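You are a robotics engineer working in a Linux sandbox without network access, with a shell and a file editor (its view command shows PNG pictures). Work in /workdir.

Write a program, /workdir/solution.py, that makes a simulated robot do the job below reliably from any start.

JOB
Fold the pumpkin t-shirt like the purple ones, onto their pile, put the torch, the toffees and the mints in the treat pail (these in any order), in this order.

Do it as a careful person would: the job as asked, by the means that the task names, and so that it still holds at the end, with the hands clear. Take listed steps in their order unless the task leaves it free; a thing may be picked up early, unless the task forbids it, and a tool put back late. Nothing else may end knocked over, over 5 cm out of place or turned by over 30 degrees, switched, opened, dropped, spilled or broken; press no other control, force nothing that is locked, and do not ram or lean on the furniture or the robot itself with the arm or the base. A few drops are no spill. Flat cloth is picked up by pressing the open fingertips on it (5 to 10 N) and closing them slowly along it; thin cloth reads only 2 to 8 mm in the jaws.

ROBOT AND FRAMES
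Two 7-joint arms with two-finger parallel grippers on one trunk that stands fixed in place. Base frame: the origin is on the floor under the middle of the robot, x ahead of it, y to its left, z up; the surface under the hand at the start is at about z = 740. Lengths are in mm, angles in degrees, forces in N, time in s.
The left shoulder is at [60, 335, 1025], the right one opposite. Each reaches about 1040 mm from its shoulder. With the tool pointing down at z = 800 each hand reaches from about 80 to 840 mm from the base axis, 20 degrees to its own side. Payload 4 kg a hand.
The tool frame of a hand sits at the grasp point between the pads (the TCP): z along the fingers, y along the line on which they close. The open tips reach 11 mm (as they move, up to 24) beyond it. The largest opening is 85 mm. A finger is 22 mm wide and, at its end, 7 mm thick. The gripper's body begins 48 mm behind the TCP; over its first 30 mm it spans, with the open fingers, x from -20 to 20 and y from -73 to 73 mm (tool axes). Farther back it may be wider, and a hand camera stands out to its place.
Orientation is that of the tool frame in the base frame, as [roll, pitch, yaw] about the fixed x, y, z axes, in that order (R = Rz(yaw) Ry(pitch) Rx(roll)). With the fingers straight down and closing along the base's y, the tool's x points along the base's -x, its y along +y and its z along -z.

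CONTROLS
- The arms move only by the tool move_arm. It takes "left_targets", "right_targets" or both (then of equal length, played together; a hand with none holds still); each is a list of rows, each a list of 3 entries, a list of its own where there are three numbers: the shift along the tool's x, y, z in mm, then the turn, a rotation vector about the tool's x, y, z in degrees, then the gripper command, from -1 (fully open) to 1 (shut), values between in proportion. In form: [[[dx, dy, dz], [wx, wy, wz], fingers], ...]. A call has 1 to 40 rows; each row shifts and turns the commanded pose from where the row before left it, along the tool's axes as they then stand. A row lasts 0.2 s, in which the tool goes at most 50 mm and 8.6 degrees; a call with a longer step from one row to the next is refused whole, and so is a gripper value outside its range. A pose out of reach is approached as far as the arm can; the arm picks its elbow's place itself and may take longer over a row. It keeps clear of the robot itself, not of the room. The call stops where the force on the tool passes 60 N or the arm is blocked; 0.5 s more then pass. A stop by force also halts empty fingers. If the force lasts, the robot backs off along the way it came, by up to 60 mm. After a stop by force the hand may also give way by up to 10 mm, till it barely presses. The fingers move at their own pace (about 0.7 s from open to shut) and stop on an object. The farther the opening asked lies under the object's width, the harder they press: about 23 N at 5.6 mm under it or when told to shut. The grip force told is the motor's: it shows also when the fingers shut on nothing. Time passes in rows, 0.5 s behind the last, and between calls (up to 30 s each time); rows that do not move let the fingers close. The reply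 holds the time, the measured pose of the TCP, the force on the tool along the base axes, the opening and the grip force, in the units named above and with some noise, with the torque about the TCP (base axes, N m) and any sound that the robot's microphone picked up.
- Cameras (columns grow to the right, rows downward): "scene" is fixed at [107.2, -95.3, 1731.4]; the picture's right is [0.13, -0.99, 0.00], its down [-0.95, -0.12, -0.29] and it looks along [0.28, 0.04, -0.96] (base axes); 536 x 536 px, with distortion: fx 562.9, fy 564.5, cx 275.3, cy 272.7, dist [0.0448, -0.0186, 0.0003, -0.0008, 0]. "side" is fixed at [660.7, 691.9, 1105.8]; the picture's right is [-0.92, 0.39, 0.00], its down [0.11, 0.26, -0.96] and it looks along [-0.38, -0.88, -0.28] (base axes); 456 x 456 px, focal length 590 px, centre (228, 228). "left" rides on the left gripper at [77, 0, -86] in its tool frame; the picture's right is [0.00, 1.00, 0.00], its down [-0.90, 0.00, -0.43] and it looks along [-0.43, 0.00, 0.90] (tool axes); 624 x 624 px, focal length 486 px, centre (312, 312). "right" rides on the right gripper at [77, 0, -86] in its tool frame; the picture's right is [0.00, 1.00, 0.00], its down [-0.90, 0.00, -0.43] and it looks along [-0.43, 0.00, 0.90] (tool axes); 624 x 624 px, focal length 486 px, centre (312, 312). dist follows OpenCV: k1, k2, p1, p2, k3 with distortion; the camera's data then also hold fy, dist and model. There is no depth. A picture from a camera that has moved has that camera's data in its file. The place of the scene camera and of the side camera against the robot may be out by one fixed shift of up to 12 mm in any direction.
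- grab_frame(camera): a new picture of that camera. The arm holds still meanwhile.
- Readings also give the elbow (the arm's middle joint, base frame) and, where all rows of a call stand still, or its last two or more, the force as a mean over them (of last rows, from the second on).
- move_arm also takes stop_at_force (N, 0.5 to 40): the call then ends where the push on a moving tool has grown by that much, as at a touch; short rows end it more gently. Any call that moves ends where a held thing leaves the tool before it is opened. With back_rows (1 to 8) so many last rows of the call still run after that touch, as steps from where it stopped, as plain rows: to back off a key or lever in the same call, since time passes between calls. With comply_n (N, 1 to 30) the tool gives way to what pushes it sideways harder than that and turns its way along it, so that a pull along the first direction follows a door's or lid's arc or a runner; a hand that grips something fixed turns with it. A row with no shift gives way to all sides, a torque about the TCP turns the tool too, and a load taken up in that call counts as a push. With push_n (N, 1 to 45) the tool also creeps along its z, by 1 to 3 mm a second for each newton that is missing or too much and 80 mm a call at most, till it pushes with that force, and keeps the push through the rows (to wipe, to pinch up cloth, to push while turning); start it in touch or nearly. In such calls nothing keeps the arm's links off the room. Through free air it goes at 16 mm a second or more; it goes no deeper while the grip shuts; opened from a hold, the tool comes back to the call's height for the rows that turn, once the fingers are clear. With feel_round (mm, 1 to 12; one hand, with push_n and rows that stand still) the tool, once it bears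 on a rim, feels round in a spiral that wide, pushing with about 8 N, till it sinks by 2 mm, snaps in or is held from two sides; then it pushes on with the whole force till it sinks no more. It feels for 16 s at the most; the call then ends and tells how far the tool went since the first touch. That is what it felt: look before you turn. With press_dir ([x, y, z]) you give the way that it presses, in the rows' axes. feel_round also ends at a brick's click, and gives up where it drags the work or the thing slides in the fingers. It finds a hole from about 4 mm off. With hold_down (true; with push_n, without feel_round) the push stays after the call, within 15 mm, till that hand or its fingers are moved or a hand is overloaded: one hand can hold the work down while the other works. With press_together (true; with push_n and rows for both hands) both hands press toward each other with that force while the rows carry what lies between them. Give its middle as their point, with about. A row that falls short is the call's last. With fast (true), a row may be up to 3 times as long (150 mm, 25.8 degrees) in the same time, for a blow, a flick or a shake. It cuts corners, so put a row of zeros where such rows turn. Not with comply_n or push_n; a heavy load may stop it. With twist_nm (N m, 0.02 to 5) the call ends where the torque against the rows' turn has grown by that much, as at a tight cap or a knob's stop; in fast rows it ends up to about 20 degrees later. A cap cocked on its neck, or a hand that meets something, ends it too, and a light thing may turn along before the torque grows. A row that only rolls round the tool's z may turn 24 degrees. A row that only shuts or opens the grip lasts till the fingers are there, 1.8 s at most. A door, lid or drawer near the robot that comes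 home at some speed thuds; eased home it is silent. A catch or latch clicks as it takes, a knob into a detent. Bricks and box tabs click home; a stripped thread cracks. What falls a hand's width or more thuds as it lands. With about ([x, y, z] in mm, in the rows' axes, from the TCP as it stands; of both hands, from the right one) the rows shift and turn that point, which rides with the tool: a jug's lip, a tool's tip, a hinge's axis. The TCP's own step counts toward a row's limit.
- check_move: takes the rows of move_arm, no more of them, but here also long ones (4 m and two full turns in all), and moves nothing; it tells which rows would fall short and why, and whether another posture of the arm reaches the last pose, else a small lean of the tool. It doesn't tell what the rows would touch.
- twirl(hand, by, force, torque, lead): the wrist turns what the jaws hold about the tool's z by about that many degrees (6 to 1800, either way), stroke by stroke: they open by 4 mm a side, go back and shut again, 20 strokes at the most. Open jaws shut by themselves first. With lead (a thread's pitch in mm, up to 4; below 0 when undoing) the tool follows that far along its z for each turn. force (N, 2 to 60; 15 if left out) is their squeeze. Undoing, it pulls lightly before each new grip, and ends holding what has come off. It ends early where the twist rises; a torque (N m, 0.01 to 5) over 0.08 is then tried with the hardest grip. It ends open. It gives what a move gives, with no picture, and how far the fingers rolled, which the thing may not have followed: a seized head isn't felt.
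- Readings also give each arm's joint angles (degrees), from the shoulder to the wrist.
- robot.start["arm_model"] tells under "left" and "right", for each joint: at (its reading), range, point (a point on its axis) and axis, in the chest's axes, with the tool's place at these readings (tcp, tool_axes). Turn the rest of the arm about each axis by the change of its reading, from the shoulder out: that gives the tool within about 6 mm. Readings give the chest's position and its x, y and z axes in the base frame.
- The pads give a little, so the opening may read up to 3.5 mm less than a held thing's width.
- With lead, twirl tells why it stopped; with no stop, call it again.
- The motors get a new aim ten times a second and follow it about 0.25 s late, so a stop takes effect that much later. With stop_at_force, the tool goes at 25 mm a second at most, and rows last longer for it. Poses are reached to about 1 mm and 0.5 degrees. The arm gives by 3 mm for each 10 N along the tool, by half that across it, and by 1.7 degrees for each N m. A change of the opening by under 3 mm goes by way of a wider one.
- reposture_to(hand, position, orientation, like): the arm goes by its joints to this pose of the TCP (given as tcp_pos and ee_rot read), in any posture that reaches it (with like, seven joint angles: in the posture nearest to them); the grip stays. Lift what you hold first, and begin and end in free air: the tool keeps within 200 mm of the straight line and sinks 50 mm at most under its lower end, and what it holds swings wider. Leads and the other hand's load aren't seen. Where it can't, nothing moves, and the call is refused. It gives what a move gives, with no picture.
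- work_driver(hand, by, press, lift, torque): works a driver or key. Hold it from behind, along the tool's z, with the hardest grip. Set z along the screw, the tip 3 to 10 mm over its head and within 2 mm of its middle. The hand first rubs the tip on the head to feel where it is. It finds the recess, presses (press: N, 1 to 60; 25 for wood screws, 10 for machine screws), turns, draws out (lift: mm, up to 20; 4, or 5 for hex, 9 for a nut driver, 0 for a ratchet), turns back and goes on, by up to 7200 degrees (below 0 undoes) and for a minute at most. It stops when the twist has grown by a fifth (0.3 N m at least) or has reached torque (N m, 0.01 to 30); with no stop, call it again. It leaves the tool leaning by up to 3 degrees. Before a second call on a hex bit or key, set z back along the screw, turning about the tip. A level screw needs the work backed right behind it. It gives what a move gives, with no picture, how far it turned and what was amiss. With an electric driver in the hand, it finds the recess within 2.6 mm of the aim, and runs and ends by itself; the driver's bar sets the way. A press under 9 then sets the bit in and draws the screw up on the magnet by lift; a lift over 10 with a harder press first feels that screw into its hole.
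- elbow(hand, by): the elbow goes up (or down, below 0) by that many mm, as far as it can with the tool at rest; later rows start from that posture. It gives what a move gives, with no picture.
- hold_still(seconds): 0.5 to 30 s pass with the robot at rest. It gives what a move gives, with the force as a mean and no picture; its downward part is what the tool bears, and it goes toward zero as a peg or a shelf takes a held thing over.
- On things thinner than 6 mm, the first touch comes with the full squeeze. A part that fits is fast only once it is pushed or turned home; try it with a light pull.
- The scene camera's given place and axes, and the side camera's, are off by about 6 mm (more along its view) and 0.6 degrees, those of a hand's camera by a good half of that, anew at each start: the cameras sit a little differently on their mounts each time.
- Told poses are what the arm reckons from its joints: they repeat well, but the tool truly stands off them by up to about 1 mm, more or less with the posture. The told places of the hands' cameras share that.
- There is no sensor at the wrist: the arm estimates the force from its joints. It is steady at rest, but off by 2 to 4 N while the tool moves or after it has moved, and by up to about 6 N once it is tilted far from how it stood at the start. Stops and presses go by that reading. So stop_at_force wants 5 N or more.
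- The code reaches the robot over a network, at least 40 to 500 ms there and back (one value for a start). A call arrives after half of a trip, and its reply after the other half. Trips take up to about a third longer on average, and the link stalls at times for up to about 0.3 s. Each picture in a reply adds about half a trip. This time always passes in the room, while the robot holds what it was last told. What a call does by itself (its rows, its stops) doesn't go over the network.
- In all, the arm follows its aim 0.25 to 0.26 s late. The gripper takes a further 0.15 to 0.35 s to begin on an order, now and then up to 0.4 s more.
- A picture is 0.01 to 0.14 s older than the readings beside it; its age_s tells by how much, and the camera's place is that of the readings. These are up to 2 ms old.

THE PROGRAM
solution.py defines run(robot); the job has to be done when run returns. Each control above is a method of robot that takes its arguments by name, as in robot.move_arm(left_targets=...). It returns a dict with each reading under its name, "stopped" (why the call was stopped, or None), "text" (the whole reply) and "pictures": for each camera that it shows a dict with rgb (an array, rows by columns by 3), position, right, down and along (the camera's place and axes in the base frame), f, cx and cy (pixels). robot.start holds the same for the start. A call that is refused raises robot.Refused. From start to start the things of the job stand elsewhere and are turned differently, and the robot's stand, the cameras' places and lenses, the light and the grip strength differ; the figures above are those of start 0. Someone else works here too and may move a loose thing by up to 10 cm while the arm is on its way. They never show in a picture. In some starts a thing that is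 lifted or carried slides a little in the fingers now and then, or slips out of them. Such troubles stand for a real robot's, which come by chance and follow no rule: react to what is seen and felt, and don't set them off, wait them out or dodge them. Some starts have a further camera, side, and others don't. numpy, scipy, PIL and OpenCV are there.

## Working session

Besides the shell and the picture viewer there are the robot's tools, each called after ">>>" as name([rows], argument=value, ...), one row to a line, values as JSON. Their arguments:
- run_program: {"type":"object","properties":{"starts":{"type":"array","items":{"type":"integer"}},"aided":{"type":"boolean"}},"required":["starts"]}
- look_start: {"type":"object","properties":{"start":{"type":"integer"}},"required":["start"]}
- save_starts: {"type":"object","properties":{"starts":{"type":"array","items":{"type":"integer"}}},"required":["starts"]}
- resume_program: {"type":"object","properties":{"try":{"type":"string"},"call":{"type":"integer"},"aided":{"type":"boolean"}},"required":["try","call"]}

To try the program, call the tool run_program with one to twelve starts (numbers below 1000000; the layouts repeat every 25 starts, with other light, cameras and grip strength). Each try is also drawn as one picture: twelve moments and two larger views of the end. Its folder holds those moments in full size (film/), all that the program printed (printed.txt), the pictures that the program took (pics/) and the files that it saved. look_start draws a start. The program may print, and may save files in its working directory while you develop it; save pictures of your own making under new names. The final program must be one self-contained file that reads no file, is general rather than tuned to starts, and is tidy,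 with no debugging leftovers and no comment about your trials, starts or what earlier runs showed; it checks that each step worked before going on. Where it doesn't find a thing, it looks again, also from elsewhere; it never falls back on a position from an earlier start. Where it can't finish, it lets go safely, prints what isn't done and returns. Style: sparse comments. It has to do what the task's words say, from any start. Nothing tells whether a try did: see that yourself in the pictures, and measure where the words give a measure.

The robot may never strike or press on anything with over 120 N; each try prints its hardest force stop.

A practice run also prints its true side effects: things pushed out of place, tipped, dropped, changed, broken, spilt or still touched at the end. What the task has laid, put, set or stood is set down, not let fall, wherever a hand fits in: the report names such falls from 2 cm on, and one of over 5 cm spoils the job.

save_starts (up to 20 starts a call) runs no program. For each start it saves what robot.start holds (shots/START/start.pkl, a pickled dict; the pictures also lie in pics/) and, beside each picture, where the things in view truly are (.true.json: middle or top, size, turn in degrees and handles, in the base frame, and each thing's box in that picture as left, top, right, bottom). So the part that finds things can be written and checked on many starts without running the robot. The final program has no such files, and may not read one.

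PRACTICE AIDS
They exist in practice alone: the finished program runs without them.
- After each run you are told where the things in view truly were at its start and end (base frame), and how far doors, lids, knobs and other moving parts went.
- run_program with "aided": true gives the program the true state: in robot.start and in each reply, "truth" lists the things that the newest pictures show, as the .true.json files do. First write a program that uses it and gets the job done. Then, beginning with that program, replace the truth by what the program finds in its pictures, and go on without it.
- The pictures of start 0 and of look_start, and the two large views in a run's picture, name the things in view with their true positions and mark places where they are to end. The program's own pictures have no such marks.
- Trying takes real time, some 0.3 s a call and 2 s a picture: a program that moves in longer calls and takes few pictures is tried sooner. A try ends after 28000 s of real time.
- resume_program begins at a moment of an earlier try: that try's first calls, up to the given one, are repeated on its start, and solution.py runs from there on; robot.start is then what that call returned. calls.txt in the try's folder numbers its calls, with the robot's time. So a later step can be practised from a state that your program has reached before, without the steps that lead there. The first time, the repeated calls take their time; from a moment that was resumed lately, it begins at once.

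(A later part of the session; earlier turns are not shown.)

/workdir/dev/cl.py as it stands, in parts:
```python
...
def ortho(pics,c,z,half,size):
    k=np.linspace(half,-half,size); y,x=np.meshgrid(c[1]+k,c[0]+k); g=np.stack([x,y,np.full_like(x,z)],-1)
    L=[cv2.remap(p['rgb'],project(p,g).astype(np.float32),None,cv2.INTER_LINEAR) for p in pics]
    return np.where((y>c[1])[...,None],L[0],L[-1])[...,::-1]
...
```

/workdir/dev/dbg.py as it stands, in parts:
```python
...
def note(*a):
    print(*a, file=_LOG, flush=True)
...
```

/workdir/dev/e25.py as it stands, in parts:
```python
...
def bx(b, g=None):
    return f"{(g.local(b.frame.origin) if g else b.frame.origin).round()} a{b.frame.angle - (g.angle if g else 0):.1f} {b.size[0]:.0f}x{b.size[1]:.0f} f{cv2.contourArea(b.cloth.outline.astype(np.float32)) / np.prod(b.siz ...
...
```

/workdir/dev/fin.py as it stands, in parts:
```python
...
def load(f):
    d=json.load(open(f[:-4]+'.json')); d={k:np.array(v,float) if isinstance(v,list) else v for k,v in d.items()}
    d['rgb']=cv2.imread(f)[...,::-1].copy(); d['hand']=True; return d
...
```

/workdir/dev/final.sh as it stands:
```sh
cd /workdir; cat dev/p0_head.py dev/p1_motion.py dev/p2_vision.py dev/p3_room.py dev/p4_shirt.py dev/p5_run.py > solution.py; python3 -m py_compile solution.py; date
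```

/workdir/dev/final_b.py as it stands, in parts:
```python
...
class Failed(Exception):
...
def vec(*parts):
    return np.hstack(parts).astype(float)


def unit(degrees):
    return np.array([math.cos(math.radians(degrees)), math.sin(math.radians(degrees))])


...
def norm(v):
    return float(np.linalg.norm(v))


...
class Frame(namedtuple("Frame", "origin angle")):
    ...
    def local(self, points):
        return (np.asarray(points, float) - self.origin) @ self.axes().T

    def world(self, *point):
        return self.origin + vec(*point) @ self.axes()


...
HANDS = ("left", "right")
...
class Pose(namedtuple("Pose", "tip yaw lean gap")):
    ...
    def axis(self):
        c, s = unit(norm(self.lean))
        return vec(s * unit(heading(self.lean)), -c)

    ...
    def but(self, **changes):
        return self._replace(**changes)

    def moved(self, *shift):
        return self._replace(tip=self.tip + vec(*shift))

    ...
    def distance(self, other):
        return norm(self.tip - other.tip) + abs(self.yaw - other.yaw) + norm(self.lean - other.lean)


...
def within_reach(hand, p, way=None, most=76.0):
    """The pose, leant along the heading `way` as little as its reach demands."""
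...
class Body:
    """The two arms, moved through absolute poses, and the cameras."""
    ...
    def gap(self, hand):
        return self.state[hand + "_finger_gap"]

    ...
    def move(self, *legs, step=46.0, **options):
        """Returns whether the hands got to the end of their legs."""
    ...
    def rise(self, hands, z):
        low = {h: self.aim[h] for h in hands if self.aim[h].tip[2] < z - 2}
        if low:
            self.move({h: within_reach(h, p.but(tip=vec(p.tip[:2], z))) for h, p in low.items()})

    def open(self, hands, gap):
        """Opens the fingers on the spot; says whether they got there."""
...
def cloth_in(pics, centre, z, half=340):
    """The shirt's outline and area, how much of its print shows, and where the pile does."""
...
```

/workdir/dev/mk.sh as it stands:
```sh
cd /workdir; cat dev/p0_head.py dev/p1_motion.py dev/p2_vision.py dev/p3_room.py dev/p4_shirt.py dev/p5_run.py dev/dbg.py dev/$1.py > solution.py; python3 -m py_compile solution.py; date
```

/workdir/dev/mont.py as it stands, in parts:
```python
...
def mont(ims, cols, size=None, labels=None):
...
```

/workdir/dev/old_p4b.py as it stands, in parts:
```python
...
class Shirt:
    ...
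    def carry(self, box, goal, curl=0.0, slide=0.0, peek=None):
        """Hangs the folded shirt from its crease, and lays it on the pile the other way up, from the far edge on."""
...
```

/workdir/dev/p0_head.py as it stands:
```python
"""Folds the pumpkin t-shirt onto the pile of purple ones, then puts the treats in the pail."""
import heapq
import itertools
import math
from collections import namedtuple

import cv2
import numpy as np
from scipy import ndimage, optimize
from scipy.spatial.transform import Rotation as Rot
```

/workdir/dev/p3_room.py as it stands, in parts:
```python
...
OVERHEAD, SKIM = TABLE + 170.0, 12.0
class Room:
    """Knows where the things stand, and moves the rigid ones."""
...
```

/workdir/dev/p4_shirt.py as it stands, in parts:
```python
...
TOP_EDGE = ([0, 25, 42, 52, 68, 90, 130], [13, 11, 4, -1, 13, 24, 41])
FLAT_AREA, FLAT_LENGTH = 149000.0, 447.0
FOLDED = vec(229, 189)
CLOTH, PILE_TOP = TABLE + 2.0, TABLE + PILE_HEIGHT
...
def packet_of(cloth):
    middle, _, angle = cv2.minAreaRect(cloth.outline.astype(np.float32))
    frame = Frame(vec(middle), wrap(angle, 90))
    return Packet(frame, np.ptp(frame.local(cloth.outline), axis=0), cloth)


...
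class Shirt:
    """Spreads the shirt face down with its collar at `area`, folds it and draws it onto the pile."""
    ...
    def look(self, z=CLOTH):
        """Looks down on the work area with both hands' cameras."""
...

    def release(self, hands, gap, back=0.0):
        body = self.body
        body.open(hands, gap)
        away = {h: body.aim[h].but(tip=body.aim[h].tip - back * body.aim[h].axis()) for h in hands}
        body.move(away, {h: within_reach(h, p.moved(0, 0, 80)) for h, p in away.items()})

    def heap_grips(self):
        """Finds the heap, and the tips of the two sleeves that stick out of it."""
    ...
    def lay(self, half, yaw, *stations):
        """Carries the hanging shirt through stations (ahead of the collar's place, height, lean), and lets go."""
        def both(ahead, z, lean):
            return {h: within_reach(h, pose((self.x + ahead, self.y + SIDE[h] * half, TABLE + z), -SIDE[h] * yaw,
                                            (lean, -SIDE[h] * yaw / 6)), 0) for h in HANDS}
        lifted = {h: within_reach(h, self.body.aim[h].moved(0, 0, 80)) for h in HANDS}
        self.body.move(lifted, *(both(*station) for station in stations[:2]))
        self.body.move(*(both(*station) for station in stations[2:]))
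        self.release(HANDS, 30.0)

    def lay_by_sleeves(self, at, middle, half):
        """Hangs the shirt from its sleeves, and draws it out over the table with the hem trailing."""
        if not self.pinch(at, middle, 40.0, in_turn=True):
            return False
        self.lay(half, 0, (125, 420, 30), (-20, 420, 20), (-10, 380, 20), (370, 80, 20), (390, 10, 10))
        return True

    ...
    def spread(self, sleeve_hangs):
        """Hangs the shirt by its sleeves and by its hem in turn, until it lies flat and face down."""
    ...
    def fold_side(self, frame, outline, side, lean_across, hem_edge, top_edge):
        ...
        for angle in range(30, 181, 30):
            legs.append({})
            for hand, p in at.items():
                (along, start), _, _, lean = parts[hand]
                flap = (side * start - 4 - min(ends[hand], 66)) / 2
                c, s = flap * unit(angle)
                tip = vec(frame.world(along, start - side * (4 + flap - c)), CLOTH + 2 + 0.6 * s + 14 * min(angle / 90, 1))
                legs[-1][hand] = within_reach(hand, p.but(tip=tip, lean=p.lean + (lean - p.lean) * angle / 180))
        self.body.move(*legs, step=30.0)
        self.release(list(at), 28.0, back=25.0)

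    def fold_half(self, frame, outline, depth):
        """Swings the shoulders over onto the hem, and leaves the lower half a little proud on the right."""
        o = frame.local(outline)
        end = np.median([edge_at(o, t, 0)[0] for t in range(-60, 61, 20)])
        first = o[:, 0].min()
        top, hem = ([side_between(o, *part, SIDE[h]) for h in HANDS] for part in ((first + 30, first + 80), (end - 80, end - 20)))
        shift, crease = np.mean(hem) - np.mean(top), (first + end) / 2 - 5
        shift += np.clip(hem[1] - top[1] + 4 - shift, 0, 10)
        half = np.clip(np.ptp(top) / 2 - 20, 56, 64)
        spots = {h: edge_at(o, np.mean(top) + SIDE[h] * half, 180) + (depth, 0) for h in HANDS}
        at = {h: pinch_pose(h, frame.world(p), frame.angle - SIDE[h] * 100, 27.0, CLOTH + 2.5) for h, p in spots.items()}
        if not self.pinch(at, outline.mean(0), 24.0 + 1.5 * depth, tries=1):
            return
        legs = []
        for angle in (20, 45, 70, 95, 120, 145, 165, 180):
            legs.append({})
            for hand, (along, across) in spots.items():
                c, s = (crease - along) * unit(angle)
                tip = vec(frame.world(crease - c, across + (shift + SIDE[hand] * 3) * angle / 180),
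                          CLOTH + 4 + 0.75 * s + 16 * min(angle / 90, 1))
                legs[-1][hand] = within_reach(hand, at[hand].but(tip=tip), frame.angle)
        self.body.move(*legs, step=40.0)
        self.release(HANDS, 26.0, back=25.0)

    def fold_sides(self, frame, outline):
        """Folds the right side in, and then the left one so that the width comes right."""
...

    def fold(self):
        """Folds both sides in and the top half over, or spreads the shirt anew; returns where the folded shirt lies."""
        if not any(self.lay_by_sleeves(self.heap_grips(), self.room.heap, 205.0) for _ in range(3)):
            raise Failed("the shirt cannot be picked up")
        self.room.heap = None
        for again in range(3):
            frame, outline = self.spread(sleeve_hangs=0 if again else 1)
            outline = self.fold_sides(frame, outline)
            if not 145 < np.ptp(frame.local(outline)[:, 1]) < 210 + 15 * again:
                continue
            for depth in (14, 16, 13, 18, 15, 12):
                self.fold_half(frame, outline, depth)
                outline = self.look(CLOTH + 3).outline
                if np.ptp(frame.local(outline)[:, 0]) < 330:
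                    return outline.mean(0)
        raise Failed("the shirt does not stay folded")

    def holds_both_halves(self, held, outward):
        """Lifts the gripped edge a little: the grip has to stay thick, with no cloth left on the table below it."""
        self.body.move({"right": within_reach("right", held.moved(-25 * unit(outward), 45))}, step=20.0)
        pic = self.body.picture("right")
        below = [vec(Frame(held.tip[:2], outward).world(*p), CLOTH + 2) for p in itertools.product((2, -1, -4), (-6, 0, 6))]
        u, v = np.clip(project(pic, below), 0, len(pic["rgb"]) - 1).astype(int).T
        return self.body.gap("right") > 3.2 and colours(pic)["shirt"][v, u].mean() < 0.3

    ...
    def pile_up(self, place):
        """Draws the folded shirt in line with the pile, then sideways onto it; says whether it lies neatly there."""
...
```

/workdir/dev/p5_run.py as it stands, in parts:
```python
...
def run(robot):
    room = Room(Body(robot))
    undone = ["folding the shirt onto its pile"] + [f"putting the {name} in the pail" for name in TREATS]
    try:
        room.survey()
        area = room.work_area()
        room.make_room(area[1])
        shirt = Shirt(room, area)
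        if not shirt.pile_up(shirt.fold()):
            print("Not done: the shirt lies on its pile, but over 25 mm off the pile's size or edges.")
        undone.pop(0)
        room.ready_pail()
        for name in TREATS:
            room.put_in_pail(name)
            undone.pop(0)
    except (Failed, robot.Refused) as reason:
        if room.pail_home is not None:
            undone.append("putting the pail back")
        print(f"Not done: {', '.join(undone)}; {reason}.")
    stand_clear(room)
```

View /workdir/viz/m2.png

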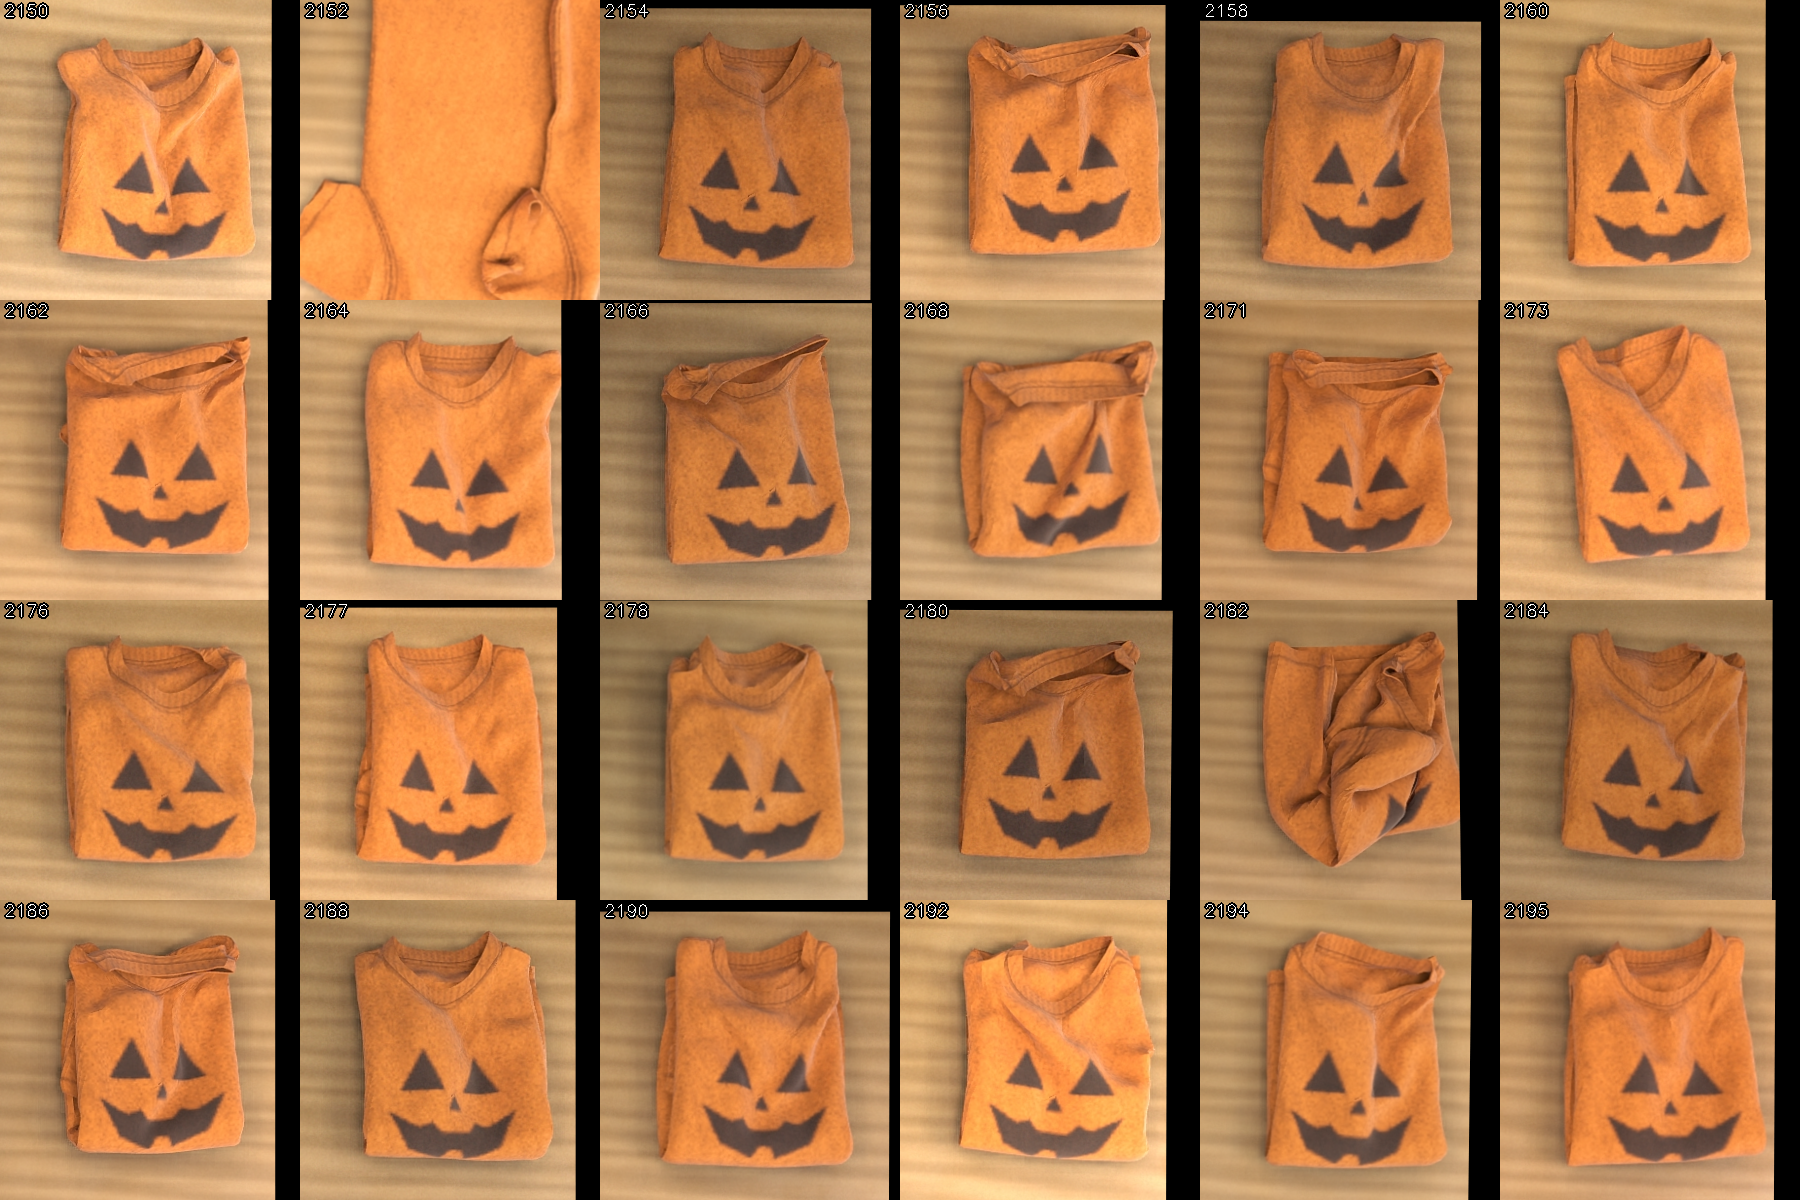

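```bash
cd /workdir; cp dev/p4_shirt.py dev/p4_shirt.b.bak; python3 - <<'E'
import re
s=open('dev/p4_shirt.py').read()
old=s[s.index("    def fold(self):"):s.index("    def holds_both_halves")]
new='''    def fold_top(self, frame, outline):
        for depth in (14, 16, 13, 18, 15, 12):
            self.fold_half(frame, outline, depth)
            cloth = self.look(CLOTH + 3)
            outline = cloth.outline
            if np.ptp(frame.local(outline)[:, 0]) < 330:
                break
        return packet_of(cloth)

    def pick_up(self):
        if not any(self.lay_by_sleeves(self.heap_grips(), self.room.heap, 205.0) for _ in range(3)):
            raise Failed("the shirt cannot be picked up")
        self.room.heap = None

    def fold(self):
        """Folds both sides in and the top half over, or spreads the shirt anew; returns where the folded shirt lies."""
        collar_away = True
        for again in range(4):
            frame, outline = self.spread(sleeve_hangs=int(collar_away))
            outline = self.fold_sides(frame, outline)
            collar_away = False
            if 145 < np.ptp(frame.local(outline)[:, 1]) < 210 + 15 * again:
                packet = self.fold_top(frame, outline)
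                if packet.cloth.printed > PRINT_AREA / 2 and abs(packet.size - FOLDED).max() < 32 + 10 * again:
                    return packet.cloth.outline.mean(0)
                collar_away = packet.size[0] < 330
        raise Failed("the shirt does not stay folded")

'''
s=s.replace(old,new)
s=s.replace("FLAT_AREA, FLAT_LENGTH = 149000.0, 447.0","FLAT_AREA, FLAT_LENGTH, PRINT_AREA = 149000.0, 447.0, 3000.0")
s=s.replace('''    def release(self, hands, gap, back=0.0):''','''    def carry(self, *legs, step=46.0):
        """Moves the pinched cloth through the legs, and goes on after a stop at a jolt that has passed."""
        body, hands = self.body, list(legs[0])
        if body.move(*legs, step=step) or "passed its limit" not in str(body.state["stopped"]):
            return
        if all(body.gap(h) > 1.75 and norm(body.state[h + "_wrist_force"]) < 8.0 for h in hands):
            nearest = np.argmin([leg[hands[0]].distance(body.aim[hands[0]]) for leg in legs])
            body.move(*legs[nearest:], step=step / 2)

    def release(self, hands, gap, back=0.0):''')
s=s.replace("self.body.move(lifted, *(both","self.carry(lifted, *(both").replace("self.body.move(*(both(*station) for station in stations[2:]))","self.carry(*(both(*station) for station in stations[2:]))")
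s=s.replace("self.body.move(*legs, step=30.0)","self.carry(*legs, step=30.0)").replace("self.body.move(*legs, step=40.0)","self.carry(*legs, step=40.0)")
open('dev/p4_shirt.py','w').write(s)
r=open('dev/p5_run.py').read()
r=r.replace("        if not shirt.pile_up(shirt.fold()):","        shirt.pick_up()\n        if not shirt.pile_up(shirt.fold()):")
open('dev/p5_run.py','w').write(r)
E
diff dev/p4_shirt.b.bak dev/p4_shirt.py | grep -c '^>' ; sed -n '1,/^def run/p' dev/e25.py | head -n -1 > dev/e28.py; cat >> dev/e28.py <<'E'
_ft = Shirt.fold_top
def _lft(self, f, o):
    p = _ft(self, f, o); note("SHIRT top", bx(p), p.cloth.printed); return p
Shirt.fold_top = _lft
def run(robot):
    body = Body(robot)
    fr = Frame(vec(0, 0), 1.4)
    at = {h: body.aim[h].but(gap=0.0) for h in HANDS}
    for h in HANDS: body.aim[h] = at[h].moved(0, 0, -3.6)
    room = Room(body); sh = Shirt(room, (375, -10))
    sh.release(["left"], 30.0)
    body.rise(["left"], OVERHEAD); body.move({"left": body.aim["left"].moved(0, 150, 30)})
    along, across = fr.local(at["right"].tip[:2]); crease = along + 205
    legs = []
    for angle in (20, 45, 70, 95, 120, 145, 165, 180):
        c, s = (crease - along) * unit(angle)
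        tip = vec(fr.world(crease - c, across), CLOTH + 4 + 0.75 * s + 16 * min(angle / 90, 1))
        legs.append({"right": within_reach("right", at["right"].but(tip=tip), fr.angle)})
    sh.carry(*legs, step=40.0)
    sh.release(["right"], 26.0, back=25.0)
    p = packet_of(sh.look(CLOTH + 3)); note("SHIRT twisted", bx(p), p.cloth.printed)
    note("SHIRT result", sh.fold())
E
sh dev/mk.sh e28; sed -n '/^class Room/,/def survey/p' dev/p3_room.py | head -40; sed -n '/def use/,/^    def [a-z]*[^e](/p' dev/p3_room.py | head -30
```

```text
36
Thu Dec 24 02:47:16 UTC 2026
class Room:
    """Knows where the things stand, and moves the rigid ones."""

    def __init__(self, body):
        self.body = body
        self.things = {}
        self.heap = self.table = self.pail_home = self.slot_way = None
        self.rests = {h: look_pose(h, (580, SIDE[h] * 640), 560, 0, 3) for h in HANDS}

    def notice(self, pic):
        for name in SHAPES:
            seen, known = find(pic, name), self.things.get(name)
            if seen and (not known or seen.trust >= max(known.trust, 1)):
                self.things[name] = seen
        return pic

    def survey(self):
    def use(self, hand):
        """Takes the other hand out of the way."""
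        for other in HANDS:
            if other != hand and self.body.aim[other].distance(self.rests[other]) > 20:
                self.body.rise([other], OVERHEAD)
                self.body.travel({other: self.rests[other]})

    def hands_for(self, point):
        """Both hands, the one that suits this place first."""
        return HANDS if norm(point - SHOULDER["left"][:2]) < max(715.0, norm(point - SHOULDER["right"][:2])) else HANDS[::-1]

    def locate(self, name, hand=None, yaw=None):
        """Looks closely at the thing, from another side or all over the table if it must."""
        height = {"pile": 440.0, "pail": 380.0}.get(name, 330.0)
        for turn, higher in ((0, 0), (0, 0), (50, 120), (0, 0), (-50, 60), (0, 0)):
            if name not in self.things:
                self.survey()
                continue
            place = self.things[name].place
            eye = hand or self.hands_for(place)[0]
            self.use(eye)
            self.body.rise([eye], OVERHEAD)
            view = azimuth(eye, place) if yaw is None else yaw
            self.body.travel({eye: look_pose(eye, place, height + higher, view + turn)})
            pic = self.body.picture(eye)
            seen = find(self.notice(pic), name)
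            if seen:
                self.things[name] = seen
                if seen.trust and norm(seen.place - place) < 70:
                    return seen
```

>>> resume_program(try="033_start2182", call=148, aided=true)

```text
start 2182: the program crashed; ended at 784 s after 184 calls; force stops 0; side effects: none; picture: runs/038_start2182/film.png
truly, at the start (base frame, mm): pumpkin t-shirt middle [547.0, -256.0, 775.0], its own corners (two of the hem, then the upper outer ends) [[503.0, -244.0, 743.0], [538.0, -265.0, 741.0], [563.0, -340.0, 741.0], [566.0, -153.0, 741.0]], the middle of its top edge [602.0, -262.0, 746.0], 20% lying open; torch middle [328.0, 178.0, 782.0], turned 152.0 degrees; treat pail top [628.0, 197.0, 744.0], turned -98.0 degrees; toffees middle [431.0, 145.0, 755.0], turned 169.0 degrees; mints middle [520.0, 10.0, 752.0], turned 24.0 degrees; treat pail middle [628.0, 197.0, 790.0], turned -98.0 degrees
truly, at the end (base frame, mm): pumpkin t-shirt middle [622.0, -4.0, 746.0], its own corners (two of the hem, then the upper outer ends) [[556.0, 189.0, 741.0], [783.0, 175.0, 746.0], [802.0, -181.0, 749.0], [377.0, -10.0, 747.0]], the middle of its top edge [558.0, -173.0, 749.0], 88% lying open; torch middle [435.0, 314.0, 782.0], turned 150.0 degrees; treat pail top [627.0, 374.0, 744.0], turned -101.0 degrees; toffees middle [480.0, 394.0, 755.0], turned 161.0 degrees; mints middle [772.0, 320.0, 752.0], turned 29.0 degrees; treat pail middle [627.0, 374.0, 790.0], turned -101.0 degrees
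Traceback (most recent call last):
  File "solution.py", line 1479, in run
    note("SHIRT result", sh.fold())
                         ~~~~~~~^^
  File "solution.py", line 1223, in fold
    frame, outline = self.spread(sleeve_hangs=int(collar_away))
                     ~~~~~~~~~~~^^^^^^^^^^^^^^^^^^^^^^^^^^^^^^^
  File "solution.py", line 1132, in spread
    raise Failed("the shirt does not come to lie flat")
<run_path>.Failed: the shirt does not come to lie flat
```

```bash
cd /workdir; cp dev/final_b.py solution.py; grep "SHIRT" runs/038_start2182/log.txt | cut -c1-200; cat > dev/t_seq.py <<'E'
import sys; R=sys.argv[1]; sys.argv=['x','0']
exec(open('/workdir/dev/fin.py').read().split("if __name__=='__main__':\n    rows")[0])
fs=sorted(glob.glob(f'/workdir/runs/{R}/v*pkl')); ds=[pickle.load(open(f,'rb')) for f in fs]
ims=[];nm=[]
for i in range(len(ds)-1):
    if 'left' in fs[i] and 'right' in fs[i+1] and ds[i]['who'].startswith('look'):
        ps=[ds[i]['pic'],ds[i+1]['pic']]; c=np.mean([axis(p,742) for p in ps],0)
        ims.append(ortho(ps,c,742,320,320)); nm.append(os.path.basename(fs[i])[1:4])
cv2.imwrite('/workdir/viz/m2.png',mont(ims,6,320,nm))
E
python3 dev/t_seq.py 038_start2182
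```

```text
SHIRT twisted [701.  -7.] a7.2 238x184 f0.79 802
SHIRT u250.8 A57 [580. -97.] a18.6 L-1..287 W143,-139 [[53, 142, 139, 123], [-121, -137, -127, -108]]
SHIRT u236.9 A75 [564.  51.] a-21.7 L-0..321 W170,-171 [[163, 170, 169, 167, -31], [-140, -162, -171, -166, -108]]
SHIRT u256.4 A121 [ 510. -264.] a39.6 L14..480 W340,-101 [[245, 276, 307, 332, 262, 143], [96, 1, -47, -92, -91, -22]]
SHIRT u58.4 A140 [357.  54.] a-7.5 L-0..485 W227,-222 [[15, 21, 152, 227, 211, 185], [-90, -138, -194, -198, -209, -193]]
SHIRT u80.1 A133 [367. -24.] a2.5 L-0..467 W227,-197 [[62, 62, 215, 227, 213, 196], [-61, -116, -152, -188, -196, -183]]
```

View /workdir/viz/m2.png

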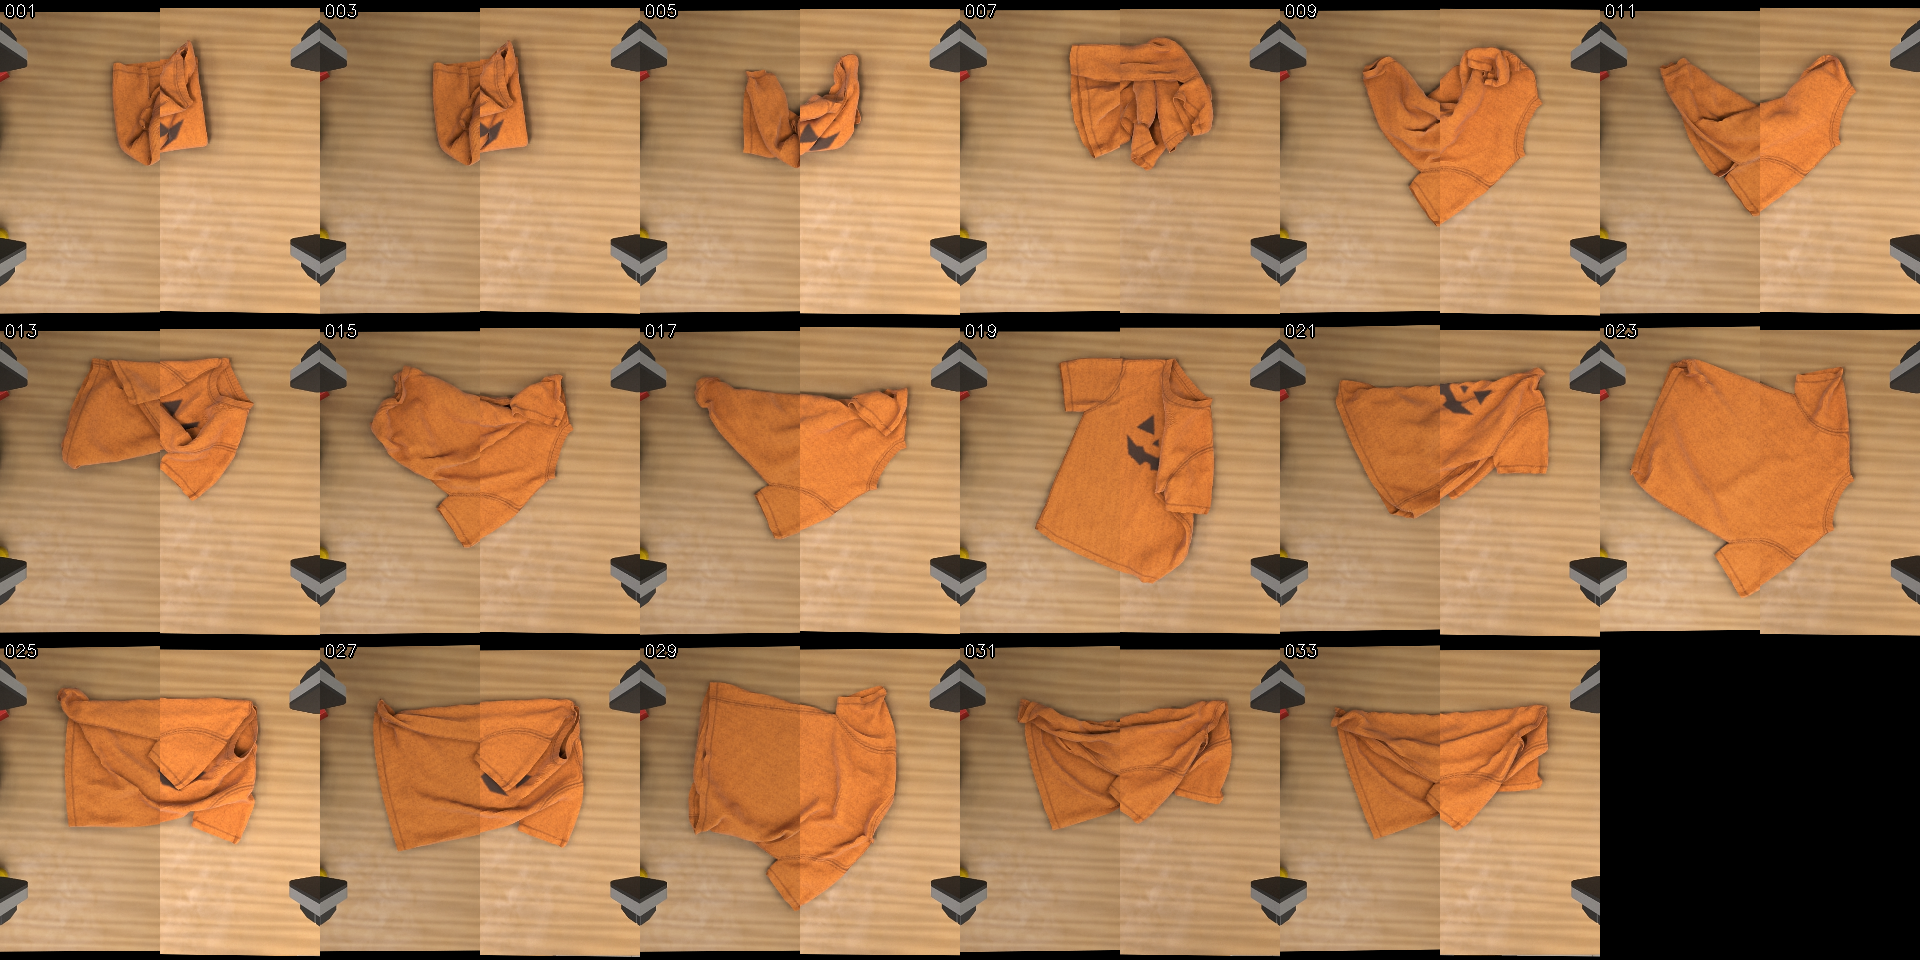

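```bash
cd /workdir; grep -h "\] fold_half" runs/0*/log.txt | grep -o " g[0-9.]*" | sort | uniq -c | sort -k2 | tr '\n' ' '; echo; grep -h "\] fold_half" runs/0*/log.txt | grep -c .;  grep "\] \(fold_half\|fold_side\|lay\)" runs/0[23]*/log.txt | grep "STOP\|SHORT" | sed 's/ j\[[^]]*\]//g' | cut -c1-330 | tail; echo; grep -h "\] fold_side" runs/0[23]*/log.txt | grep -o " g[0-9.]*" | sort | uniq -c | sort -k2 | tr '\n' ' '
```

```text
      1  g1.1       1  g1.3       4  g1.5       6  g1.6       1  g1.7       1  g1.8       9  g1.9      15  g2.0       8  g2.1       4  g2.2       7  g2.3      17  g2.4       7  g2.5       2  g2.6       2  g2.7       6  g2.8       7  g2.9       1  g3.0       6  g3.1      12  g3.2       3  g3.3       3  g3.5       5  g3.6       1  g3.7       2  g4.0       1  g4.4 
66
runs/022_start1056/log.txt:#42 [98.3 407s] lay SHORT l:[666,186,944] y-96 l[20,-20] F[-2.3,0.7,2.7] g0.0 r:[665,-69,946] y97 l[20,20] F[-0.1,0.9,-0.7] g2.0 !! stopped in row 8 (left hand): the held thing left the tool; the commanded pose is now the measured one STOP stopped in row 8 (left hand): the held thing left the tool; the
runs/022_start1056/log.txt:#51 [121.2 618s] lay SHORT l:[560,185,838] y-92 l[8,-20] F[-1.0,-3.2,-2.4] g2.0 r:[561,-70,837] y92 l[9,20] F[0.7,1.6,-5.8] g0.0 !! stopped in row 12 (right hand): the held thing left the tool; the commanded pose is now the measured one STOP stopped in row 12 (right hand): the held thing left the tool;
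runs/025_start1420/log.txt:#52 [116.7 498s] lay_by_shoulders SHORT l:[654,70,1014] y-103 l[27,-22] F[1.3,0.5,-2.6] g0.0 r:[662,-183,1011] y103 l[25,22] F[2.7,-0.8,0.0] g2.3 !! stopped in row 11 (left hand): the held thing left the tool; the commanded pose is now the measured one STOP stopped in row 11 (left hand): the held thing
runs/032_start2152/log.txt:#20 [313.1 868s] lay<lay_by_sleeves<spread SHORT l:[405,86,1161] y-1 l[20,-2] F[1.2,-25.8,-1.1] g4.0 r:[404,-85,1160] y1 l[20,2] F[-0.8,25.4,-0.3] g4.3 
runs/032_start2152/log.txt:#21 [317.3 898s] lay<lay_by_sleeves<spread SHORT l:[807,86,754] y-1 l[17,-2] F[1.4,-9.1,-0.7] g2.3 r:[807,-91,753] y1 l[17,3] F[-0.8,11.5,0.3] g2.3 !! stopped in row 14 (left hand): the arm was blocked; the commanded pose is now the measured one STOP stopped in row 14 (left hand): the arm was blocked; 

      1  g1.5       2  g1.6       1  g1.7      13  g1.9      12  g2.0       5  g2.1       4  g2.2       4  g2.3      30  g2.4       9  g2.5       5  g2.6      12  g2.7      14  g2.8      12  g2.9       3  g3.0      10  g3.1      22  g3.2       8  g3.3       1  g3.4      15  g3.5      12  g3.6       7  g3.7       5  g3.8       1  g3.9      11  g4.0       5  g4.1       1  g4.2       5  g4.3       1  g4.4 
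```

```bash
cd /workdir; python3 - <<'E'
s=open('dev/p4_shirt.py').read()
old=s[s.index("    def carry(self"):s.index("    def release(self")]
new='''    def holding(self, hands):
        return all(self.body.gap(h) > 0.6 for h in hands)

    def nearest(self, legs):
        return int(np.argmin([sum(p.distance(self.body.aim[h]) for h, p in leg.items()) for leg in legs]))

    def carry(self, *legs, step=46.0):
        """Moves the pinched cloth through the legs, and goes on more slowly after a jolt that has passed."""
        body, hands = self.body, list(legs[0])
        jolted = not body.move(*legs, step=step) and "passed its limit" in str(body.state["stopped"])
        if jolted and self.holding(hands) and all(norm(body.state[h + "_wrist_force"]) < 8.0 for h in hands):
            body.move(*legs[self.nearest(legs):], step=step / 2)

'''
s=s.replace(old,new)
s=s.replace('''        self.carry(*legs, step=40.0)
''','''        self.carry(*legs, step=40.0)
        if not self.holding(HANDS):
            # One hand alone would twist the fold, so it lays the top half back.
            self.body.move(*legs[:self.nearest(legs)][::-1], {h: p.moved(-8 * unit(frame.angle), 8) for h, p in at.items()}, step=40.0)
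''')
open('dev/p4_shirt.py','w').write(s)
e=open('dev/e28.py').read()
e=e[:e.index("def run(robot)")]+'''
def run(robot):
    body = Body(robot)
    room = Room(body); sh = Shirt(room, (375, -10))
    ds = [pickle.load(open(f"/workdir/dev/pk2182_{h}.pkl", "rb")) for h in HANDS]
    outline = cloth_in(ds, vec(600, -10), CLOTH + 2).outline
    frame = Frame(vec(372, -14), 1.4)
    real_pinch, real_carry, n = Shirt.pinch, Shirt.carry, [0]
    def pinch(self, at, *a, **k):
        if n[0]: return real_pinch(self, at, *a, **k)
        note("at", {h: p.tip.round() for h, p in at.items()}, {h: body.aim[h].tip.round() for h in HANDS})
        for h in HANDS: body.aim[h] = body.aim[h].but(gap=0.0).moved(0, 0, -3.6)
        return True
    def carry(self, *legs, step=46.0):
        if n[0]: return real_carry(self, *legs, step=step)
        n[0] = 1
        body.move(*legs[:4], step=step)
        body.open(["left"], 20.0)
        body.move({"left": body.aim["left"].moved(0, 25, 25)}); body.move({"left": body.aim["left"].but(gap=0.0), "rows": 4})
    Shirt.pinch, Shirt.carry = pinch, carry
    sh.fold_top(frame, outline)
'''
open('dev/e29.py','w').write(e)
import json,pickle,cv2,numpy as np
for h,n in (('left',179),('right',180)):
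    f=f'runs/033_start2182/pics/{n}_{h}'
    d=json.load(open(f+'.json')); d={k:np.array(v,float) if isinstance(v,list) else v for k,v in d.items()}
    d['rgb']=cv2.imread(f+'.png')[...,::-1].copy(); d['hand']=True
    pickle.dump(d,open(f'dev/pk2182_{h}.pkl','wb'))
E
sh dev/mk.sh e29
```

```text
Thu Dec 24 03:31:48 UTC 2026
```

>>> resume_program(try="033_start2182", call=148, aided=true)

```text
start 2182: the program crashed; ended at 348 s after 11 calls; force stops 0; side effects: none; picture: runs/039_start2182/film.png
truly, at the start (base frame, mm): pumpkin t-shirt middle [547.0, -256.0, 775.0], its own corners (two of the hem, then the upper outer ends) [[503.0, -244.0, 743.0], [538.0, -265.0, 741.0], [563.0, -340.0, 741.0], [566.0, -153.0, 741.0]], the middle of its top edge [602.0, -262.0, 746.0], 20% lying open; torch middle [328.0, 178.0, 782.0], turned 152.0 degrees; treat pail top [628.0, 197.0, 744.0], turned -98.0 degrees; toffees middle [431.0, 145.0, 755.0], turned 169.0 degrees; mints middle [520.0, 10.0, 752.0], turned 24.0 degrees; treat pail middle [628.0, 197.0, 790.0], turned -98.0 degrees
truly, at the end (base frame, mm): pumpkin t-shirt middle [571.0, -15.0, 752.0], its own corners (two of the hem, then the upper outer ends) [[758.0, 18.0, 766.0], [764.0, -23.0, 758.0], [505.0, -77.0, 769.0], [626.0, -4.0, 760.0]], the middle of its top edge [419.0, -28.0, 753.0], 41% lying open; torch middle [435.0, 314.0, 782.0], turned 150.0 degrees; treat pail top [627.0, 374.0, 744.0], turned -101.0 degrees; toffees middle [480.0, 394.0, 755.0], turned 161.0 degrees; mints middle [772.0, 320.0, 752.0], turned 29.0 degrees; treat pail middle [627.0, 374.0, 790.0], turned -101.0 degrees
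Traceback (most recent call last):
  File "solution.py", line 1489, in run
    sh.fold_top(frame, outline)
    ~~~~~~~~~~~^^^^^^^^^^^^^^^^
  File "solution.py", line 1467, in _lft
    p = _ft(self, f, o); note("SHIRT top", bx(p), p.cloth.printed); return p
  File "solution.py", line 1214, in fold_top
    self.fold_half(frame, outline, depth)
    ~~~~~~~~~~~~~~^^^^^^^^^^^^^^^^^^^^^^^
  File "solution.py", line 1444, in _lhalf
    def _lhalf(self, f, o, d): describe("sides", o, f); return _half(self, f, o, d)
                                                               ~~~~~^^^^^^^^^^^^^^^
  File "solution.py", line 1179, in fold_half
    spots = {h: edge_at(o, np.mean(top) + SIDE[h] * half, 180) + (depth, 0) for h in HANDS}
                ~~~~~~~^^^^^^^^^^^^^^^^^^^^^^^^^^^^^^^^^^^^^^^
  File "solution.py", line 928, in edge_at
    return furthest(o[abs(o[:, 1] - across) < 2.5], toward)
  File "solution.py", line 44, in furthest
    raise Failed("the shirt does not lie as expected")
<run_path>.Failed: the shirt does not lie as expected
```

```bash
cd /workdir; cp dev/final_b.py solution.py; sed 's/ j\[[^]]*\]//g' runs/039_start2182/log.txt | cut -c1-260; python3 dev/t_seq.py 039_start2182
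```

```text
SHIRT sides [372. -14.] a1.4 L-20..438 W91,-87 [[81, 84, 87, 91, 91, 86], [-81, -85, -86, -83, -78, -71]]
at {'left': array([380.,  46., 744.]), 'right': array([389., -73., 744.])} {'left': array([383.,  45., 748.]), 'right': array([390., -74., 748.])}
#1 [329.4 58s] carry<fold_half<fold_top l:[583,59,898] y-99 l[-5,-26] F[-0.2,0.0,-2.0] g2.4 r:[585,-63,893] y102 l[-6,26] F[1.0,-0.7,-0.1] g3.1 
#2 [331.2 69s] open<carry<fold_half l:[583,59,898] y-99 l[-5,-26] F[0.7,-1.4,-0.5] g19.6 
#3 [332.3 77s] carry<fold_half<fold_top l:[584,84,923] y-99 l[-5,-26] F[0.3,-1.1,-1.6] g19.6 
#4 [336.3 102s] carry<fold_half<fold_top l:[584,84,923] y-99 l[-5,-26] F[0.1,0.1,-2.0] g0.0 
#5 [339.1 125s] fold_half<fold_top l:[368,48,750] y-99 l[-5,-26] F[0.4,-1.0,-1.5] g0.0 r:[378,-74,751] y101 l[-6,26] F[0.7,-0.2,0.8] g3.1 
#6 [341.0 138s] open<release<fold_half l:[368,48,750] y-99 l[-5,-26] F[0.4,-1.5,-1.6] g25.9 r:[379,-74,751] y101 l[-6,26] F[0.3,-1.0,0.4] g25.9 
#7 [342.4 147s] release<fold_half<fold_top l:[372,59,853] y-99 l[-5,-26] F[0.1,-1.1,-1.0] g25.9 r:[382,-84,853] y101 l[-6,26] F[0.3,-1.3,0.7] g26.2 
#8 [343.8 151s] rise<look<fold_top l:[372,59,908] y-99 l[-5,-26] F[0.6,-0.9,-0.5] g25.9 r:[382,-83,909] y101 l[-6,26] F[1.4,-1.4,-1.0] g26.2 
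#9 [346.4 154s] travel<look<fold_top l:[596,198,1083] y-90 l[-1,-25] F[-0.5,-0.8,-1.9] g85.0 r:[595,-215,1085] y90 l[-1,25] F[-0.1,-1.0,0.8] g85.0 
#10 pic 1 left look<fold_top
#11 pic 2 right look<fold_top
SHIRT sides [372. -14.] a1.4 L-6..420 W91,-90 [[-5, 20, 88, 90, 89, 82], [-87, -90, -89, -86, -83, -78]]
```

View /workdir/viz/m2.png

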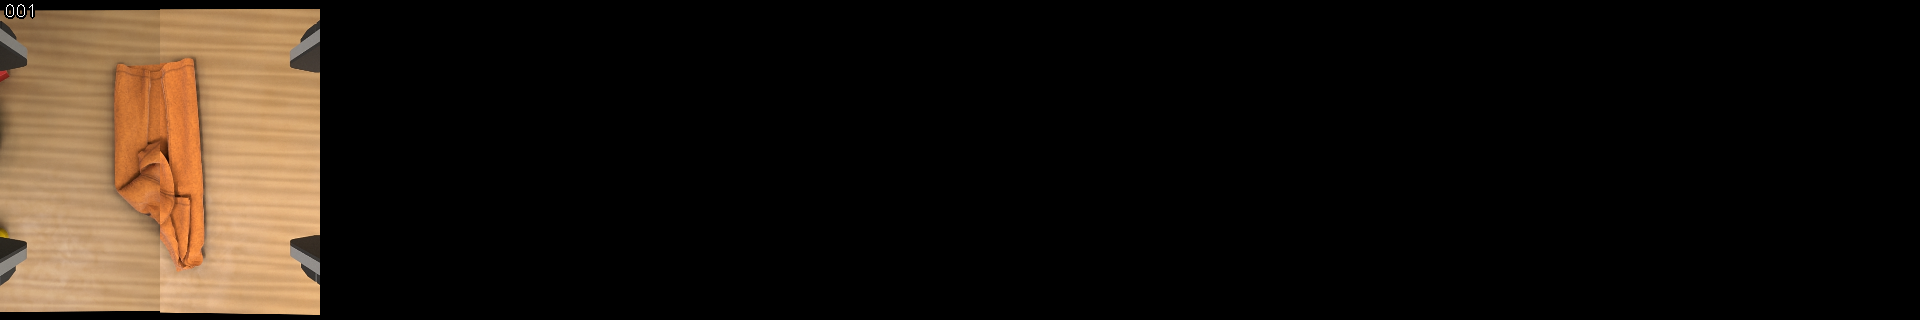

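```bash
cd /workdir; cat > dev/t_ar.py <<'E'
import sys; sys.argv=['x','0']
exec(open('/workdir/dev/fin.py').read().split("if __name__=='__main__':\n    rows")[0])
exec(open('/workdir/dev/p3_room.py').read()); exec(open('/workdir/dev/p4_shirt.py').read())
ds=[pickle.load(open(f,'rb'))['pic'] for f in sorted(glob.glob('/workdir/runs/039_start2182/v*pkl'))]
print('lost',cloth_in(ds,vec(600,-10),745).area)
for r in sorted(glob.glob('/workdir/runs/03[13]_start*')):
    k=int(r.split('start')[-1]); fs=sorted(glob.glob(r+'/pics/*.png')); out=[]
    pairs=[(a,b) for a,b in zip(fs,fs[1:]) if 'left' in a and 'right' in b and int(os.path.basename(a)[:3])>20 and int(os.path.basename(b)[:3])-int(os.path.basename(a)[:3])==1]
    for a,b in pairs:
        ps=[load(a),load(b)]
        if max(abs(p['position'][2]-1220) for p in ps)>6: continue
        c=np.mean([axis(p,745) for p in ps],0); cl=cloth_in(ps,c,745)
        if cl: out.append(int(cl.area//1000))
    print(k,out)
E
python3 dev/t_ar.py
```

```text
lost 60008
2150 [110, 146, 109, 74, 37]
2152 [114, 138, 102, 143, 110]
2154 [113, 135, 104, 143, 106, 71, 37]
2156 [114, 142, 104, 70, 34]
2158 [114, 144, 104, 74, 39]
2160 [112, 139, 102, 68, 35]
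2162 [114, 134, 103, 145, 105, 71, 36]
2164 [107, 133, 100, 135, 106, 137, 106, 67, 66, 36]
2166 [118, 145, 102, 71, 35]
2168 [117, 134, 108, 138, 110, 139, 105, 75, 35]
2171 [112, 140, 111, 139, 100, 69, 34]
2173 [117, 141, 111, 140, 111, 140, 105, 69, 35]
2176 [112, 139, 109, 141, 100, 70, 36]
2177 [116, 142, 110, 145, 110, 71, 39]
2178 [112, 132, 106, 141, 101, 69, 35]
2180 [113, 135, 108, 149, 111, 73, 36]
2182 [115, 141, 108, 142, 105, 72, 74, 34]
2184 [113, 142, 106, 69, 35]
2186 [114, 134, 109, 138, 104, 70, 34]
2188 [115, 148, 110, 74, 38]
2190 [115, 137, 103, 148, 108, 74, 40]
2192 [113, 138, 103, 139, 102, 68, 35]
2194 [115, 143, 110, 142, 111, 145, 107, 69, 35]
2195 [117, 147, 112, 74, 74, 37]
```

```bash
cd /workdir; python3 - <<'E'
s=open('dev/p4_shirt.py').read()
old=s[s.index("    def fold_top(self"):s.index("    def pick_up(self")]
new='''    def fold_top(self, frame, outline):
        """Tries the half fold until the shirt no longer lies as it did."""
        area = cv2.contourArea(outline.astype(np.float32))
        for depth in (14, 16, 13, 18, 15, 12):
            self.fold_half(frame, outline, depth)
            cloth = self.look(CLOTH + 3)
            outline = cloth.outline
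            if cloth.area < 0.9 * area:
                break
        return packet_of(cloth)

'''
s=s.replace(old,new)
open('dev/p4_shirt.py','w').write(s)
E
sh dev/final.sh; cp solution.py dev/final_c.py; diff dev/final_b.py dev/final_c.py; python3 dev/t_dry.py 2>&1 | tail -8; python3 -m pyflakes solution.py 2>&1 | head
```

```text
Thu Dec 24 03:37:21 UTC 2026
905c905
< FLAT_AREA, FLAT_LENGTH = 149000.0, 447.0
---
> FLAT_AREA, FLAT_LENGTH, PRINT_AREA = 149000.0, 447.0, 3000.0
1049a1050,1062
>     def holding(self, hands):
>         return all(self.body.gap(h) > 0.6 for h in hands)
> 
>     def nearest(self, legs):
>         return int(np.argmin([sum(p.distance(self.body.aim[h]) for h, p in leg.items()) for leg in legs]))
> 
>     def carry(self, *legs, step=46.0):
>         """Moves the pinched cloth through the legs, and goes on more slowly after a jolt that has passed."""
>         body, hands = self.body, list(legs[0])
>         jolted = not body.move(*legs, step=step) and "passed its limit" in str(body.state["stopped"])
>         if jolted and self.holding(hands) and all(norm(body.state[h + "_wrist_force"]) < 8.0 for h in hands):
>             body.move(*legs[self.nearest(legs):], step=step / 2)
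> 
1082,1083c1095,1096
<         self.body.move(lifted, *(both(*station) for station in stations[:2]))
<         self.body.move(*(both(*station) for station in stations[2:]))
---
>         self.carry(lifted, *(both(*station) for station in stations[:2]))
>         self.carry(*(both(*station) for station in stations[2:]))
1154c1167
<         self.body.move(*legs, step=30.0)
---
>         self.carry(*legs, step=30.0)
1178c1191,1194
<         self.body.move(*legs, step=40.0)
---
>         self.carry(*legs, step=40.0)
>         if not self.holding(HANDS):
>             # One hand alone would twist the fold, so it lays the top half back.
>             self.body.move(*legs[:self.nearest(legs)][::-1], {h: p.moved(-8 * unit(frame.angle), 8) for h, p in at.items()}, step=40.0)
1196,1197c1212,1223
<     def fold(self):
<         """Folds both sides in and the top half over, or spreads the shirt anew; returns where the folded shirt lies."""
---
>     def fold_top(self, frame, outline):
>         """Tries the half fold until the shirt no longer lies as it did."""
>         area = cv2.contourArea(outline.astype(np.float32))
>         for depth in (14, 16, 13, 18, 15, 12):
>             self.fold_half(frame, outline, depth)
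>             cloth = self.look(CLOTH + 3)
>             outline = cloth.outline
>             if cloth.area < 0.9 * area:
>                 break
>         return packet_of(cloth)
> 
>     def pick_up(self):
1201,1202c1227,1232
<         for again in range(3):
<             frame, outline = self.spread(sleeve_hangs=0 if again else 1)
---
> 
>     def fold(self):
>         """Folds both sides in and the top half over, or spreads the shirt anew; returns where the folded shirt lies."""
>         collar_away = True
>         for again in range(4):
>             frame, outline = self.spread(sleeve_hangs=int(collar_away))
1204,1210c1234,1239
<             if not 145 < np.ptp(frame.local(outline)[:, 1]) < 210 + 15 * again:
<                 continue
<             for depth in (14, 16, 13, 18, 15, 12):
<                 self.fold_half(frame, outline, depth)
<                 outline = self.look(CLOTH + 3).outline
<                 if np.ptp(frame.local(outline)[:, 0]) < 330:
<                     return outline.mean(0)
---
>             collar_away = False
>             if 145 < np.ptp(frame.local(outline)[:, 1]) < 210 + 15 * again:
>                 packet = self.fold_top(frame, outline)
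>                 if packet.cloth.printed > PRINT_AREA / 2 and abs(packet.size - FOLDED).max() < 32 + 10 * again:
>                     return packet.cloth.outline.mean(0)
>                 collar_away = packet.size[0] < 330
1323a1353
>         shirt.pick_up()
  File "/workdir/dev/t_dry.py", line 34, in <module>
    p=sh.fold(); n=len(b.log); sh.pile_up(p); print(x,y,pile,'ok',len(looks),len(seq),max(norm(p.lean) for h,p in b.log[:n]), b.log[-4][1])
  File "<string>", line 1232, in fold
  File "<string>", line 1120, in spread
  File "/workdir/dev/t_dry.py", line 28, in <lambda>
    sh.look=lambda z=0:Cloth(looks.pop(0),areas.pop(0),0,[])
                             ~~~~~~~~~^^^
IndexError: pop from empty list
python3.13: No module named pyflakes
```

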